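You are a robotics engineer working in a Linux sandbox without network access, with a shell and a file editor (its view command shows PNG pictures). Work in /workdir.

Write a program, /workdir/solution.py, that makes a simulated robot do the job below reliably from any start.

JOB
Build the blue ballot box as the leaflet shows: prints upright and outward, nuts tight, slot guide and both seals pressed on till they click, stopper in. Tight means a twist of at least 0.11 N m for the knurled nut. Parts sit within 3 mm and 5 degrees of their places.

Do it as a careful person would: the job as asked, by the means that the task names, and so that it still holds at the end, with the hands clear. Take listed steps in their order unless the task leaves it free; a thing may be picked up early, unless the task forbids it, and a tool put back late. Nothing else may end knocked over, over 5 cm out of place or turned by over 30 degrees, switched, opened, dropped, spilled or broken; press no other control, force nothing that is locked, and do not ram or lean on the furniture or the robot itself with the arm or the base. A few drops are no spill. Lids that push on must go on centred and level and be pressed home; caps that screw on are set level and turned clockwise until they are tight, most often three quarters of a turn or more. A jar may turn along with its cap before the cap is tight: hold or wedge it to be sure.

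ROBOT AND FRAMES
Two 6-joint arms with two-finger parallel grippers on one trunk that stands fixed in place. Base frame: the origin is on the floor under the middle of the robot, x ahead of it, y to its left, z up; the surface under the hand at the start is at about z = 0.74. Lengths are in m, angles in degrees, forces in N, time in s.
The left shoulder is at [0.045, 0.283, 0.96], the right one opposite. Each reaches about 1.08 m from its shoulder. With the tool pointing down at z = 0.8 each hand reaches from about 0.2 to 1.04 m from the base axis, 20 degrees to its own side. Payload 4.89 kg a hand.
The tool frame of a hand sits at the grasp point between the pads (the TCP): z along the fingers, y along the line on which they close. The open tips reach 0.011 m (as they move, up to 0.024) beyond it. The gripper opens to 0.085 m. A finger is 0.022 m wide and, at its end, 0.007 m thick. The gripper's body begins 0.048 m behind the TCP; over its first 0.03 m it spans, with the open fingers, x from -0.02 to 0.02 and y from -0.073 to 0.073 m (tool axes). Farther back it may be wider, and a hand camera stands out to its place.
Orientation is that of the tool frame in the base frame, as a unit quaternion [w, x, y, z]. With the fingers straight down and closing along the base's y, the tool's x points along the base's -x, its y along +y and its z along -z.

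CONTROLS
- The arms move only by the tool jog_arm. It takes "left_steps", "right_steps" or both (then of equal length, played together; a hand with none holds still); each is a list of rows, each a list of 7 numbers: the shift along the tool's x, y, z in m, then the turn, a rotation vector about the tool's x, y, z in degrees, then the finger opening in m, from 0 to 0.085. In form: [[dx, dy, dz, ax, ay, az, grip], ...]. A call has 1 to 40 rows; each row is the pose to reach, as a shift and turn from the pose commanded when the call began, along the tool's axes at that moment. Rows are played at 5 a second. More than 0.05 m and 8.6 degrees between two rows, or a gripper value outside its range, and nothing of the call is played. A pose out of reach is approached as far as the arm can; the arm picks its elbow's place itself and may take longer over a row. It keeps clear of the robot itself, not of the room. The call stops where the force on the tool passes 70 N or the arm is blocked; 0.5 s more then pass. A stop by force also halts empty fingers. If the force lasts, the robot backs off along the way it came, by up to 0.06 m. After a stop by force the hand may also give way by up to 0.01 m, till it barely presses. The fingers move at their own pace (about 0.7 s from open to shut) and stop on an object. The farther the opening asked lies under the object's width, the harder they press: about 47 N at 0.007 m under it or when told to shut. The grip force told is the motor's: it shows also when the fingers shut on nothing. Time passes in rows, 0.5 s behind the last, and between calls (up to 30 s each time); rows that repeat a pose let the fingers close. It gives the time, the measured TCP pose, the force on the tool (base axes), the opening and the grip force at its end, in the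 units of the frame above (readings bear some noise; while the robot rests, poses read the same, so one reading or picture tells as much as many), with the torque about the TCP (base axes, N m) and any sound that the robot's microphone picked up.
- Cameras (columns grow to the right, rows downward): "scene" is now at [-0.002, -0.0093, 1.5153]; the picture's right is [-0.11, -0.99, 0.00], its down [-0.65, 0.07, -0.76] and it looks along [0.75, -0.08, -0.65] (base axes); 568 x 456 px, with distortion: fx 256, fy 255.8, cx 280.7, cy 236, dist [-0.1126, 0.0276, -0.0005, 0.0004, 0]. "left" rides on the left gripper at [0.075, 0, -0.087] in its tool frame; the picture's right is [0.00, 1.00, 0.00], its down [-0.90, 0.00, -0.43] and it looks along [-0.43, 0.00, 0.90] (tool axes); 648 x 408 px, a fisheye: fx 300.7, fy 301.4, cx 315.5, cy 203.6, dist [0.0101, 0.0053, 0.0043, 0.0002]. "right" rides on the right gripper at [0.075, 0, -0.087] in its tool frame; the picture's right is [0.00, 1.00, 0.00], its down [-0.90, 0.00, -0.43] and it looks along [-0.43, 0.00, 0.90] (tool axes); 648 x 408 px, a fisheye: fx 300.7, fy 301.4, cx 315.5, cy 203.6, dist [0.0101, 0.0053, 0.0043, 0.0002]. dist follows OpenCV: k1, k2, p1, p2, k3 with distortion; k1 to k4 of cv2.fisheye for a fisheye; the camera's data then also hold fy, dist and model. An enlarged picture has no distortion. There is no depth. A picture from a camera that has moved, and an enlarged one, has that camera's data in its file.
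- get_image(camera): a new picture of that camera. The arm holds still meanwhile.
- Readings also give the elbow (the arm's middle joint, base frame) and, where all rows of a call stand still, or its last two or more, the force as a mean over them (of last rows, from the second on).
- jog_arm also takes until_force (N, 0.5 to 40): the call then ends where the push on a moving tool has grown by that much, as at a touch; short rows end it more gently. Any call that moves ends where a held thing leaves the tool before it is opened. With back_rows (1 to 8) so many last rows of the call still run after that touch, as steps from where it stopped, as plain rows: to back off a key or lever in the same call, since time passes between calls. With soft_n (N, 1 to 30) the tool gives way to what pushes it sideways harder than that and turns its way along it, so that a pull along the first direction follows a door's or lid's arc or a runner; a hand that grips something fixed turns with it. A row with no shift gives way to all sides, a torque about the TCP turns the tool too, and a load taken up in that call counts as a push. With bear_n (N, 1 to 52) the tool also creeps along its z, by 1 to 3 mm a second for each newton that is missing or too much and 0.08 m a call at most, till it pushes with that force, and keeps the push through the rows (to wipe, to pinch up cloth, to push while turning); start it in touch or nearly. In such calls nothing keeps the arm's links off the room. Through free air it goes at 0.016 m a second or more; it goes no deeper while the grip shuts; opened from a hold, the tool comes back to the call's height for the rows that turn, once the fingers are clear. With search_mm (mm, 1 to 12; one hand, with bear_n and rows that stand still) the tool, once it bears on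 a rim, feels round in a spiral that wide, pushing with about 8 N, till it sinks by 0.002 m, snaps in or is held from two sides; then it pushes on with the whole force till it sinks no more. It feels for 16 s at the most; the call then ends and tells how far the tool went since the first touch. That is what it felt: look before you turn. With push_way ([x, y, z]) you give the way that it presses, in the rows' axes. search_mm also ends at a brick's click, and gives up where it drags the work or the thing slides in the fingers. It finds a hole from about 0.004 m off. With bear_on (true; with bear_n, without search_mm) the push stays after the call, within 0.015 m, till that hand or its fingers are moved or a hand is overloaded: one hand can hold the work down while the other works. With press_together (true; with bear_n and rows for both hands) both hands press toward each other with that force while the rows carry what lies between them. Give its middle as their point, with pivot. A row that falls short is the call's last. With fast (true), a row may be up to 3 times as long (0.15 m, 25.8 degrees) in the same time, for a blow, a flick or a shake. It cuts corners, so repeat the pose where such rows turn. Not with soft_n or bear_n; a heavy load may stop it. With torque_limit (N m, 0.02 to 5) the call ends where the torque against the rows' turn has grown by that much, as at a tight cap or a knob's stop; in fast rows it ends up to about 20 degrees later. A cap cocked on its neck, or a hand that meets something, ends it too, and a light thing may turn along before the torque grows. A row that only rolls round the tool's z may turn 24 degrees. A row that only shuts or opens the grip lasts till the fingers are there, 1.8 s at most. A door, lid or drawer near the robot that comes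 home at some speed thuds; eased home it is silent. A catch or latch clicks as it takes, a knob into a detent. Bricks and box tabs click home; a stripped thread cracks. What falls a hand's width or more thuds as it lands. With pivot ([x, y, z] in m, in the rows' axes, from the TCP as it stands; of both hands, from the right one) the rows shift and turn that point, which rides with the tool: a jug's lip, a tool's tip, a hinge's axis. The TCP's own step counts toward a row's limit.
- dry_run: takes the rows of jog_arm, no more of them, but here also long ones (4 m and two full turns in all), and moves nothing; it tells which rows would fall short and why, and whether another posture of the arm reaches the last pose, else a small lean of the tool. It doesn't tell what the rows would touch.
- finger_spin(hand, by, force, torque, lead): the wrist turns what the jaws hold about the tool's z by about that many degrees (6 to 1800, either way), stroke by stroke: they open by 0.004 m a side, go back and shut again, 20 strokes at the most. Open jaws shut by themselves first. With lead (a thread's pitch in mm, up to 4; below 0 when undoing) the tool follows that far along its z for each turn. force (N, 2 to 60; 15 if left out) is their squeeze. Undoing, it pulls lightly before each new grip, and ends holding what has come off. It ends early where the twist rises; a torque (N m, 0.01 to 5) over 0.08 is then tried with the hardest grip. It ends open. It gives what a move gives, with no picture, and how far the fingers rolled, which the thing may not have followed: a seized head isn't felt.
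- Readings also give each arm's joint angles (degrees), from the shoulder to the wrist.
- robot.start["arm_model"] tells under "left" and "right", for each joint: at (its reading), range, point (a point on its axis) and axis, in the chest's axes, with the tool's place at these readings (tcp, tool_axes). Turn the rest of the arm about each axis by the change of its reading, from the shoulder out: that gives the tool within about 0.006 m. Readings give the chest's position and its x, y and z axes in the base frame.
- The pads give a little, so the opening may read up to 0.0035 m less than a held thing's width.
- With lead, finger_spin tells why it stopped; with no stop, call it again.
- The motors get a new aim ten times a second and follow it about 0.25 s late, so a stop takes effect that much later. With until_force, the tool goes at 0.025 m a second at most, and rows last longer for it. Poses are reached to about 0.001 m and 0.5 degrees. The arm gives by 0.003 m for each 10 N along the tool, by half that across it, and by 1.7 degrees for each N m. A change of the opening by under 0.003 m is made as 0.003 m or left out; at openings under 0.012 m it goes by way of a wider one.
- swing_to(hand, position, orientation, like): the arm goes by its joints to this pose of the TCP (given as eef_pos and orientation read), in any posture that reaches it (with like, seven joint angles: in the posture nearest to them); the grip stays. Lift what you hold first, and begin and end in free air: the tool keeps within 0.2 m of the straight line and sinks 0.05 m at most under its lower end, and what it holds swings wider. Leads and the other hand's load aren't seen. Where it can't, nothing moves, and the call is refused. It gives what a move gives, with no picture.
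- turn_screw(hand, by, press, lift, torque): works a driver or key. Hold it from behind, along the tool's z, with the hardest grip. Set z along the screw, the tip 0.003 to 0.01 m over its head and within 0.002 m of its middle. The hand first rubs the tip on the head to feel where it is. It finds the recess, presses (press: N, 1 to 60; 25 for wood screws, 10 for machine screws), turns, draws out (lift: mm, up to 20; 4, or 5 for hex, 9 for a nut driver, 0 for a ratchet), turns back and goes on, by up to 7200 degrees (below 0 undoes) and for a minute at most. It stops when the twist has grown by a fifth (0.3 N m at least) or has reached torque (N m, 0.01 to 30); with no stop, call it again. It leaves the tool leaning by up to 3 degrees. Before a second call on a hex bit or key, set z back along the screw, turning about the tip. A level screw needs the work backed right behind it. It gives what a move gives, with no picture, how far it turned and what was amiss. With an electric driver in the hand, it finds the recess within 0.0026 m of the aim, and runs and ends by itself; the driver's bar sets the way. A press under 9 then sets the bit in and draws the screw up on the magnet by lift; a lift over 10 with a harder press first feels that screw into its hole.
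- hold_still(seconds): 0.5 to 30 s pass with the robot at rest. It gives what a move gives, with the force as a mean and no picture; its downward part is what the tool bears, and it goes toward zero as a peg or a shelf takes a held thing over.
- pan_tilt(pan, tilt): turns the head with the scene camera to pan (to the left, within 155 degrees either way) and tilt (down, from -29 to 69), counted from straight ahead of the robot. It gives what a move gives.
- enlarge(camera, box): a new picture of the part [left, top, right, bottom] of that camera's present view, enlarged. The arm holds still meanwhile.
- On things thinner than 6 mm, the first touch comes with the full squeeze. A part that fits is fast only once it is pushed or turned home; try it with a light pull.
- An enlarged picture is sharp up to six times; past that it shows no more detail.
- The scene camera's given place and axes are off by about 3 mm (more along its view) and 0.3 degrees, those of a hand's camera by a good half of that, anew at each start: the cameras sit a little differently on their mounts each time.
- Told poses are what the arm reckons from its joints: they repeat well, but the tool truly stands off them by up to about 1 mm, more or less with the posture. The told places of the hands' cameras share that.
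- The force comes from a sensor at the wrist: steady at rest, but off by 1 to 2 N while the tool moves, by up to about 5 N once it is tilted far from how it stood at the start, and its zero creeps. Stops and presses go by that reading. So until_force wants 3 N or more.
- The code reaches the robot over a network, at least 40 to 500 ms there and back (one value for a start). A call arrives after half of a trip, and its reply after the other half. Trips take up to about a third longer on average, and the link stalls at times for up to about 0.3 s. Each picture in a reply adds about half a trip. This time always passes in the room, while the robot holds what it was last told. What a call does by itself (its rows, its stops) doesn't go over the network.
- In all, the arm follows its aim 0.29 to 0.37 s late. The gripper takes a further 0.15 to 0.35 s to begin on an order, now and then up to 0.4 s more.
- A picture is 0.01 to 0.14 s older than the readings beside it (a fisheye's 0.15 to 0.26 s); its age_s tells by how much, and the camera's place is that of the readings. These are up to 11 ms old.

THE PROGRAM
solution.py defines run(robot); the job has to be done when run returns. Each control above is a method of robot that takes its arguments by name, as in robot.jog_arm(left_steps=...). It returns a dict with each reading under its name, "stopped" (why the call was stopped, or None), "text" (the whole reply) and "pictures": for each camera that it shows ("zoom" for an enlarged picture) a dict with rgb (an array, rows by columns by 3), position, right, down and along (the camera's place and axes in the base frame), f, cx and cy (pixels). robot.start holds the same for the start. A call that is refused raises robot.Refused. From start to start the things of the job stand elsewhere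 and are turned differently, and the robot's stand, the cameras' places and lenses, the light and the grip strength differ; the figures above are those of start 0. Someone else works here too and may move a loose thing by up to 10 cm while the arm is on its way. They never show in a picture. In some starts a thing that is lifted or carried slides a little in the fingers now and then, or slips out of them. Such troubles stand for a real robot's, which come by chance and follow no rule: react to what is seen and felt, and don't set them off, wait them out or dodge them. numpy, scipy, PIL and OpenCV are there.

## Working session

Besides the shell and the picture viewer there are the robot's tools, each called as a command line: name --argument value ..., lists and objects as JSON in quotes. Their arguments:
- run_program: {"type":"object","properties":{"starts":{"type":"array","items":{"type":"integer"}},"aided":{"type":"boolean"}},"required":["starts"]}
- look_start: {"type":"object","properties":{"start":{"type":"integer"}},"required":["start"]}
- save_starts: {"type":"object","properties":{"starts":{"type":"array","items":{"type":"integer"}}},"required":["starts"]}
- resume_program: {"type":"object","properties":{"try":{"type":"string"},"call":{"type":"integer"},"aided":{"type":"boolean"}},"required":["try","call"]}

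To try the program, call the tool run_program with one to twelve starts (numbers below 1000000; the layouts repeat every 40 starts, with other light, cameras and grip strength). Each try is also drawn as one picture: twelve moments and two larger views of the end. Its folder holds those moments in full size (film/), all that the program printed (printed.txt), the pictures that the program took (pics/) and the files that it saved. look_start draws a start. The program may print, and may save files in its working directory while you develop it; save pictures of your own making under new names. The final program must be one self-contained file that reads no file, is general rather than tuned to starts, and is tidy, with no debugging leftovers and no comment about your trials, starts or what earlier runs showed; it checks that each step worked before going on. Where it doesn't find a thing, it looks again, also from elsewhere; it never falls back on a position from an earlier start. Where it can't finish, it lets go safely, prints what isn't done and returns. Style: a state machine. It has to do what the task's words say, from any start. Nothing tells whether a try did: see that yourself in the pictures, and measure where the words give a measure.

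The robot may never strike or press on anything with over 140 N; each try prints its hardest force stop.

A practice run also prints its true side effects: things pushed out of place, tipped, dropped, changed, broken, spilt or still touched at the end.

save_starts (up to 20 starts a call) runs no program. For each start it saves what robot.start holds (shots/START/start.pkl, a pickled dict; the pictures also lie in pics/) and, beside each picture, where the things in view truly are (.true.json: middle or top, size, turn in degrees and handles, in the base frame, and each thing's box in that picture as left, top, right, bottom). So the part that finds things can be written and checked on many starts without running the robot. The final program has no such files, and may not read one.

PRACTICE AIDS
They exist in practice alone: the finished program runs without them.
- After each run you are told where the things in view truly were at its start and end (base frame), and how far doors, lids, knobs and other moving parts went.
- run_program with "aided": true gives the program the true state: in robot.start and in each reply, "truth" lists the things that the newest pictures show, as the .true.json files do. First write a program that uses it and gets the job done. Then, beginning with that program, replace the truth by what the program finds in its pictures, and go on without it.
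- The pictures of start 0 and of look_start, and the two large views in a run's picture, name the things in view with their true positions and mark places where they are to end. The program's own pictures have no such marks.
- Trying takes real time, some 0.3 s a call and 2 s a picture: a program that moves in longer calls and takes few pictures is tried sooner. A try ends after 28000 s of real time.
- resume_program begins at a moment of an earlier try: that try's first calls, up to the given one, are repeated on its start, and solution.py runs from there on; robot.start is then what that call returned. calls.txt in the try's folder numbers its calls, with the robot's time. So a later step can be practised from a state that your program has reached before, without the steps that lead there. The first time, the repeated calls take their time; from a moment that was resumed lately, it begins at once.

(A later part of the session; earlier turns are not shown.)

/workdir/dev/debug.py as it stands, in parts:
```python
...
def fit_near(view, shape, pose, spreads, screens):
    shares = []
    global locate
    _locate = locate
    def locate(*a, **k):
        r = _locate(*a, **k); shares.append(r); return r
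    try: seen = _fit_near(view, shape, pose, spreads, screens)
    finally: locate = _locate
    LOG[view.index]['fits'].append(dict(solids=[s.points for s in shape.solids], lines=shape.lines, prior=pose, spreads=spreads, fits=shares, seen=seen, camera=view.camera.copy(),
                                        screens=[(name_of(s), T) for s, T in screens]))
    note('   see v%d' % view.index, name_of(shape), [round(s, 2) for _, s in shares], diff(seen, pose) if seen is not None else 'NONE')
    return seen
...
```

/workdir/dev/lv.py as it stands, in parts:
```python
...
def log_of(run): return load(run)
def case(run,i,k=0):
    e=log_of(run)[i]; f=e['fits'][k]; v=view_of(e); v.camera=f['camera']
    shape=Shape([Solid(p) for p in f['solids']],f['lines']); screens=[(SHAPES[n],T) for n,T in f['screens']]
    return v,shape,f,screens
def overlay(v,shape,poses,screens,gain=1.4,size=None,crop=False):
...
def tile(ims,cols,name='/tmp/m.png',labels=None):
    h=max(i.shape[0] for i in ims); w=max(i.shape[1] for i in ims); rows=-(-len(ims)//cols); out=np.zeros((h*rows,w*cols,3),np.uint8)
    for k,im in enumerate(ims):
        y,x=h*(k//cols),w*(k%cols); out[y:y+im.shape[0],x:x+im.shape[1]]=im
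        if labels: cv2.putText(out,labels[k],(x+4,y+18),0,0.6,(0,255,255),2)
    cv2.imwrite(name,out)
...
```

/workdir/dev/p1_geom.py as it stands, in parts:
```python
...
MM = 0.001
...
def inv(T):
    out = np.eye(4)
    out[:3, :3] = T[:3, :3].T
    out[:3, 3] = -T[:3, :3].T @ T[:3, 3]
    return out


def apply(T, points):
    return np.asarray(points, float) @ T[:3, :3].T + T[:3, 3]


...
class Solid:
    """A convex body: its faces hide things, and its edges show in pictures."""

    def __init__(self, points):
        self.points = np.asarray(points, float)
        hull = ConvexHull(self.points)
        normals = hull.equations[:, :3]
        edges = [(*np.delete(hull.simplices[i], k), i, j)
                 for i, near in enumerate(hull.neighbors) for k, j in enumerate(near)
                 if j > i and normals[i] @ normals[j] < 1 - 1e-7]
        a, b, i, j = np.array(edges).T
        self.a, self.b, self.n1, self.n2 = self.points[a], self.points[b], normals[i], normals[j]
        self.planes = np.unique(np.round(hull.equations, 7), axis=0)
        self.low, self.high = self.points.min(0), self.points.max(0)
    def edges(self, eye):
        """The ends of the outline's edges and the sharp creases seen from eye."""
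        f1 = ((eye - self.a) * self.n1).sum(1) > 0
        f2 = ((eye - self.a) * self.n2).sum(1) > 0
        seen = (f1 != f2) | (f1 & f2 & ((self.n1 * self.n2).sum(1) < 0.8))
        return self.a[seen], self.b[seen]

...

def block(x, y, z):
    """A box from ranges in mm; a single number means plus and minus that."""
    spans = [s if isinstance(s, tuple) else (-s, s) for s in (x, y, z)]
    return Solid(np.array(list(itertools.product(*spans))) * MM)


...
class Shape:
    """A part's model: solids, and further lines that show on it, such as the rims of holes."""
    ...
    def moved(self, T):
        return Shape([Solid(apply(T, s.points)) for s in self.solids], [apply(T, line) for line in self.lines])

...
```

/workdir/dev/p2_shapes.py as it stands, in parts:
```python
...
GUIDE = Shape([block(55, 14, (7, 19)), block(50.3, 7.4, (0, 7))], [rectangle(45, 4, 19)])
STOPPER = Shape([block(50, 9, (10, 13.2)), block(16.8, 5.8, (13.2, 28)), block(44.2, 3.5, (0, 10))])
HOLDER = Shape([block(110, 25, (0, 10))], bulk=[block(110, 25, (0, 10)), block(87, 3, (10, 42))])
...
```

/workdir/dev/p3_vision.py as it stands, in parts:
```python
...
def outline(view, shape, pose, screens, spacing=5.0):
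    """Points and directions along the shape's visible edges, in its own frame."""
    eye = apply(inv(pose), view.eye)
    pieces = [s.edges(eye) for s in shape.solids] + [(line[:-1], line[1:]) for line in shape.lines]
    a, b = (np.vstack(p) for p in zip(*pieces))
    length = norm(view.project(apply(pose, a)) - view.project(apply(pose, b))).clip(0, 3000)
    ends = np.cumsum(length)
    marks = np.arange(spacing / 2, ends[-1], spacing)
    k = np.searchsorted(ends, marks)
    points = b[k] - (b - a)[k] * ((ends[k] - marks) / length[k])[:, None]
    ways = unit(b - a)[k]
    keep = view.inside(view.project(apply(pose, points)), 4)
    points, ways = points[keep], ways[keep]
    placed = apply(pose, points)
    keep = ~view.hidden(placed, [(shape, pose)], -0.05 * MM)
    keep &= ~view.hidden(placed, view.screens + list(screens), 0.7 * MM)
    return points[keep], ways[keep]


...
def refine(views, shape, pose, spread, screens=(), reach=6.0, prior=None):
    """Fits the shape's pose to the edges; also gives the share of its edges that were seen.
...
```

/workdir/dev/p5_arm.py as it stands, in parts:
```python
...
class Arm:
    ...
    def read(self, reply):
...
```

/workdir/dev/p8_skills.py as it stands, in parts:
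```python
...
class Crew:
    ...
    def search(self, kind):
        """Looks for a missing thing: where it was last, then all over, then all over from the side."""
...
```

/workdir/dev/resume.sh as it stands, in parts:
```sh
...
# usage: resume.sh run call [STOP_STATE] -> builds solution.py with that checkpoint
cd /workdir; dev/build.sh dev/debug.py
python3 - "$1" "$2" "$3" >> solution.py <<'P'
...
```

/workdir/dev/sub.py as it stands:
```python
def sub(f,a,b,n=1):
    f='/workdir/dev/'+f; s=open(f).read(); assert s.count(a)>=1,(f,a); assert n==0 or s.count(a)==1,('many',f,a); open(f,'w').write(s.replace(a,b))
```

View /tmp/m.png

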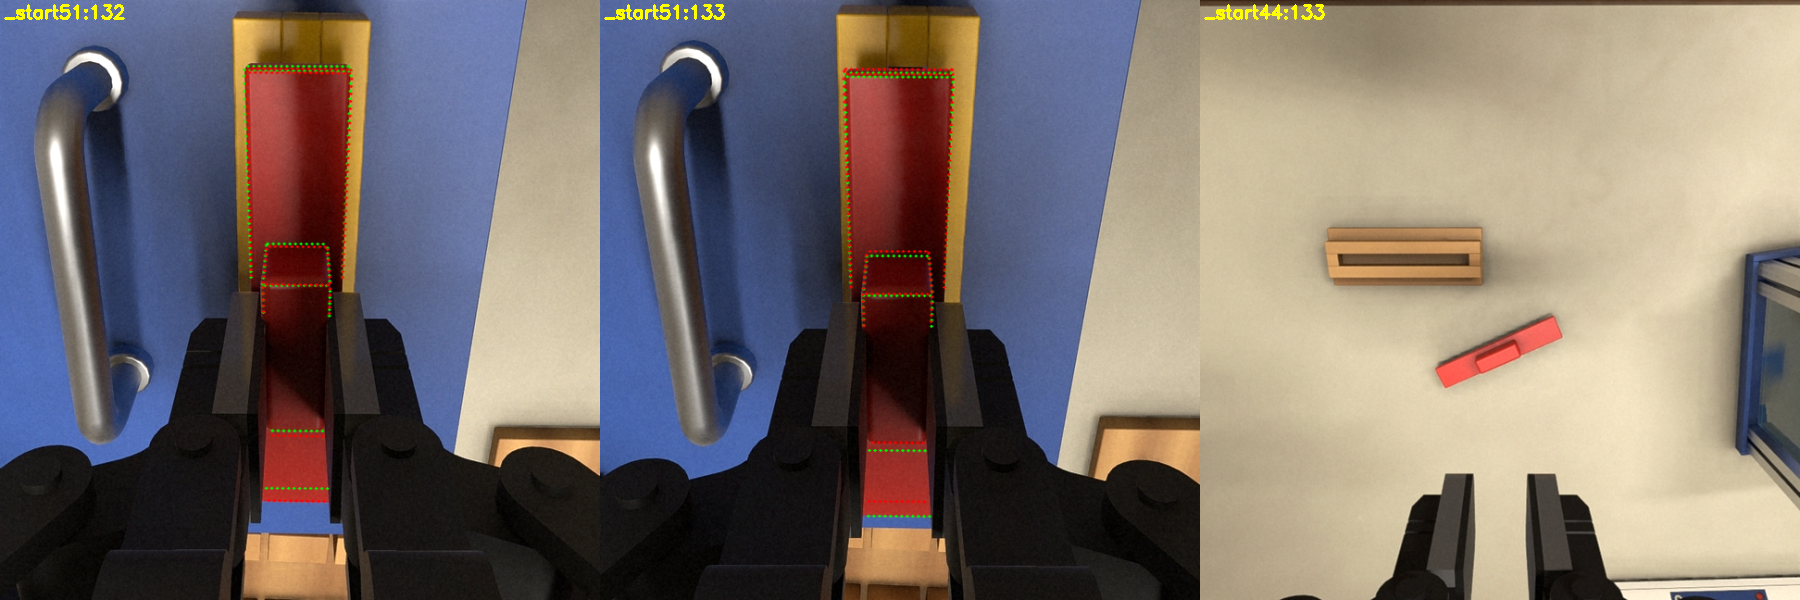

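```bash
cd /workdir; export OMP_NUM_THREADS=1; cat > /tmp/e.py <<'E'
exec(open('/workdir/dev/sub.py').read())
sub('p1_geom.py','''    """A convex body: its faces hide things, and its edges show in pictures."""

    def __init__(self, points):
        self.points = np.asarray(points, float)
''','''    """A convex body: its faces hide things, and its edges, if sharp, can be measured in pictures."""

    def __init__(self, points, sharp=True):
        self.points, self.sharp = np.asarray(points, float), sharp
''')
sub('p1_geom.py','''def block(x, y, z):''','''def block(x, y, z, sharp=True):''')
sub('p1_geom.py','''product(*spans))) * MM)''','''product(*spans))) * MM, sharp)''')
sub('p1_geom.py','''Shape([Solid(apply(T, s.points)) for s in self.solids]''','''Shape([Solid(apply(T, s.points), s.sharp) for s in self.solids]''')
sub('p2_shapes.py','block(16.8, 5.8, (13.2, 28))','block(16.8, 5.8, (13.2, 28), sharp=False)')
sub('p3_vision.py','[s.edges(eye) for s in shape.solids]','[s.edges(eye) for s in shape.solids if s.sharp]')
sub('debug.py',"solids=[s.points for s in shape.solids],","solids=[s.points for s in shape.solids], sharp=[s.sharp for s in shape.solids],")
sub('lv.py',"Shape([Solid(p) for p in f['solids']],f['lines'])","Shape([Solid(p,s) for p,s in zip(f['solids'],f.get('sharp',[True]*99))],f['lines'])")
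E
python3 /tmp/e.py; cat > /tmp/t.py <<'E'
exec(open('/workdir/dev/lv.py').read())
ims=[]
for run,ii in (('55',(152,153,155)),('78',(129,132,134)),('51',(132,133,134)),('44',(136,))):
    first=None
    for i in ii:
        r='023_start'+run; v,shape,f,scr=case(r,i); shape.solids[1].sharp=False; e=log_of(r)[i]
        new=fit_near(v,shape,f['prior'],f['spreads'],scr)
        # pose of the stopper in the hand
        P=np.array(shape.solids[0].points); Q=STOPPER.solids[0].points
        A=np.linalg.lstsq(np.c_[Q,np.ones(8)],P,rcond=None)[0].T; H=np.vstack([A,[0,0,0,1]])
        for T in (f['seen'],new):
            h=inv(e['tool'])@T@H; print(run,i,np.round(h[:3,3]*1000,1),np.round(np.degrees(np.arcsin(h[2,:2])),1),end='   ')
        print(round(refine([v],shape,new,[1e-5]*3+[.001]*3,scr,2)[1],2))
        if i in (152,132,155,136,134): ims.append(overlay(v,shape,[new],scr,size=500))
tile(ims[:6],3)
E
python3 /tmp/t.py
```

```text
55 152 [-0.1 -0.2 46.7] [-0.7  0.6]   55 152 [-0.7 -0.2 47.2] [-0.6  0.2]   0.93
55 153 [ 0.2  0.  46.2] [-0.4  0.6]   55 153 [-1.1 -0.  47.1] [-0.2  0.5]   0.97
55 155 [-0.3 -0.6 47.7] [0.8 0.8]   55 155 [-1.2 -0.6 46.9] [-0.1  0.7]   0.99
78 129 [16.6 -0.2 38.2] [ 0.3 47.3]   78 129 [16.6 -0.2 38.2] [ 0.3 47.3]   0.92
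78 132 [-0.2 -0.  39.6] [ 1.2 -0.2]   78 132 [-1.3 -0.1 37.2] [ 6.2 -0.3]   0.88
78 134 [-0.6  0.2 41.8] [-0.5 -0.2]   78 134 [-1.4 -0.  40.1] [ 0.8 -0.2]   0.99
51 132 [ 2.7  0.  40.4] [-2.5  0.1]   51 132 [ 2.5  0.  38.8] [0.7 0.3]   0.97
51 133 [ 1.4  0.  39.1] [0.2 0.1]   51 133 [ 1.9  0.1 39.1] [0.7 0.2]   0.94
51 134 [ 2.5  0.4 40.8] [-2.3  0.1]   51 134 [ 2.3  0.4 39.2] [0.6 0.3]   0.96
44 136 [ 0.5  0.5 39.3] [-0.  -0.3]   44 136 [ 1.1  0.5 39. ] [ 0.4 -0.1]   0.96
```

View /tmp/m.png

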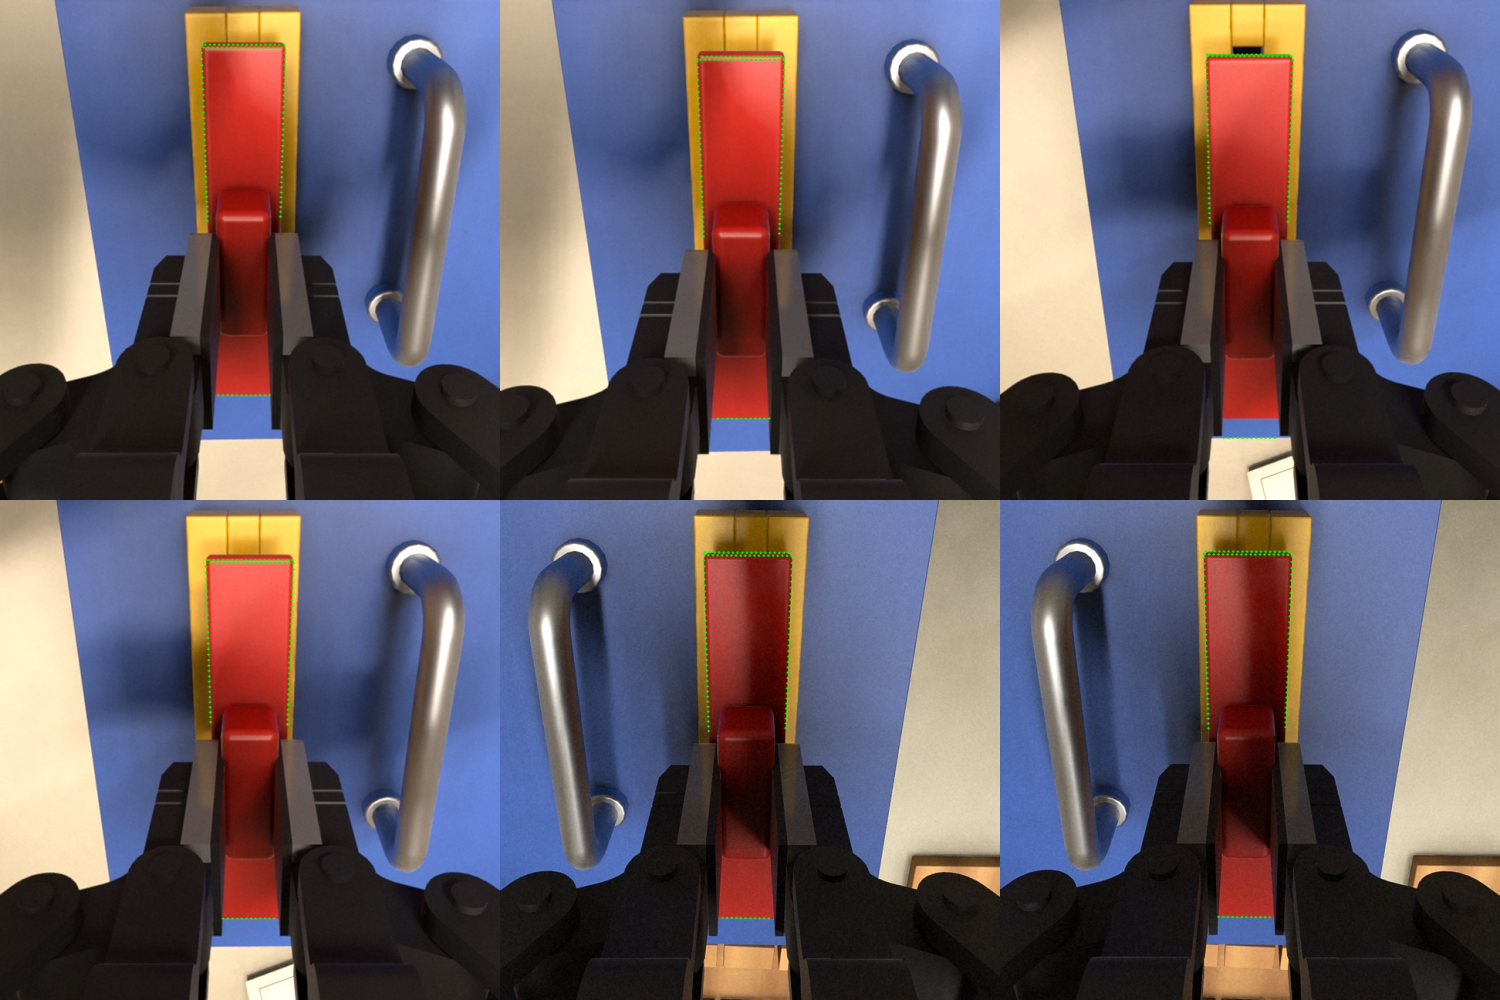

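```bash
cd /workdir; cat > dev/probes.py <<'E'
import sys,re,glob,collections
out=collections.defaultdict(list)
for d in sorted(sum([glob.glob(f'/workdir/runs/{r}_start*') for r in sys.argv[1:]],[])):
    n=0;kind=None
    for l in open(d+'/trace.txt'):
        m=re.search(r'take (left|right) (\w+)',l)
        if m: kind=m[2]; n=0
        if 'settle ->' in l: n+=1
        if 'insert ->' in l: out[kind].append(n); n=0
for k,v in out.items(): print(k,len(v),dict(sorted(collections.Counter(v).items())))
E
python3 dev/probes.py 023; grep -h "insert ->" runs/023*/trace.txt | awk '{print}' | sed 's/.*insert -> //' | head -0; for k in 47 51 55 78 44; do grep -A14 "== GUIDE" runs/023_start$k/trace.txt | grep "see\|touch\|insert" | cut -c1-120 | head -8; done
```

```text
post 39 {1: 38, 2: 1}
window 17 {1: 16, 2: 1}
printed 14 {1: 13, 7: 1}
top 7 {1: 7}
nut 25 {1: 23, 2: 2}
seal 8 {1: 7, 6: 1}
guide 4 {1: 4}
stopper 4 {3: 1, 5: 1, 10: 2}
 494 1398.5    see v126 guide [0.96] [-0.4  0.6  0.1] [-0. -0. -0.]
 499 1414.2    see v127 top [0.91] [-0.  -0.5  0.2] [-0.  -0.1  0. ]
 500 1414.2    see v128 other [0.98] [-0.  -0.7 -0.2] [ 0.2 -0.1  0.2]
 504 1426.1      ! right row 7 (right hand): touch [0.6 0.3 1.6] z 0.8916 gap 0.0282
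 504 1426.1   insert -> [-0.   0.2  1. ] [0.1 0.1 0.4] f [0.6 0.3 1.6]
 507 1430.4    see v129 guide [0.88] [ 0.2  0.4 -0.1] [ 0.  -0.   0.4]
 510 1439.3      ! right row 13 (right hand): touch [0.6 0.4 1.9] z 0.9021 gap 0.0128
 515 1451.3    see v130 stopper [0.88] [ 0.5  0.2 -0.3] [ 0.5 -0.4 -0.1]
 545 1306.0    see v150 stopper [0.86] [-0.9 -0.7  1.8] [-0.   3.2  0.5]
 550 1319.4    see v151 top [0.91] [ 0.2 -0.1 -0.9] [ 0.   0.  -0.3]
 551 1319.4    see v152 other [0.55, 0.77] [-0.2  0.7 -7.4] [-1.  -0.  -0.2]
 553 1323.5    see v153 other [0.8, 0.75] [0.2 0.2 0.5] [0.3 0.2 0.1]
 560 1336.5      ! right row 9 (right hand): touch [-1.  -0.4  0.2] z 0.9215 gap 0.0122
 563 1341.6      ! right row 9 (right hand): touch [-0.7 -0.6  0.3] z 0.9210 gap 0.0122
 567 1348.0      ! right row 9 (right hand): touch [-1.5 -0.5 -0.3] z 0.9208 gap 0.0122
 467 1153.7    see v124 guide [0.81, 0.81] [ 0.2 -0.2 -0.6] [-0.  0. -0.]
 473 1169.4    see v125 top [0.91] [ 0.1  0.1 -0.5] [0.  0.1 0. ]
 474 1169.4    see v126 other [0.91] [-0.1  0.2 -0. ] [-0.   0.  -0.3]
 477 1177.7      ! right row 7 (right hand): touch [-0.8 -0.7  0.6] z 0.8912 gap 0.0281
 477 1177.7   insert -> [0.6 0.2 0.4] [ 0.1 -0.  -0.3] f [-0.8 -0.7  0.6]
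 480 1181.4    see v127 guide [] [ 0.6  0.1 -0.4] [ 0.   0.1 -0.3]
 483 1188.1      ! right row 14 (right hand): touch [ 0.1 -0.8  0.2] z 0.9015 gap 0.0129
 489 1201.2    see v128 stopper [0.87] [-1.2  1.2 -0.7] [-2.   2.3  0. ]
 485 1160.3    see v128 guide [0.94] [-0.2  0.1 -0.3] [-0.  0.  0.]
 491 1174.7    see v129 top [0.93] [ 0.6 -0.2 -0.4] [-0.   0.1  0.1]
 492 1174.7    see v130 other [0.93] [-0.2  0.1  0.2] [ 0.1 -0.   0.1]
 495 1183.0      ! right row 7 (right hand): touch [ 0.2 -0.6  0.3] z 0.8911 gap 0.0281
 495 1183.0   insert -> [0.2 0.1 0.8] [-0.1  0.3  0. ] f [ 0.2 -0.6  0.3]
 498 1186.3    see v131 guide [0.85, 0.85] [ 0.  -0.2 -0.7] [-0. -0. -0.]
 501 1194.9      ! right row 14 (right hand): touch [-0.2 -0.7  0.5] z 0.9016 gap 0.0128
 507 1207.1    see v132 stopper [0.89] [ 0.8 -1.3 -0.2] [ 0.   0.7 -0.1]
```

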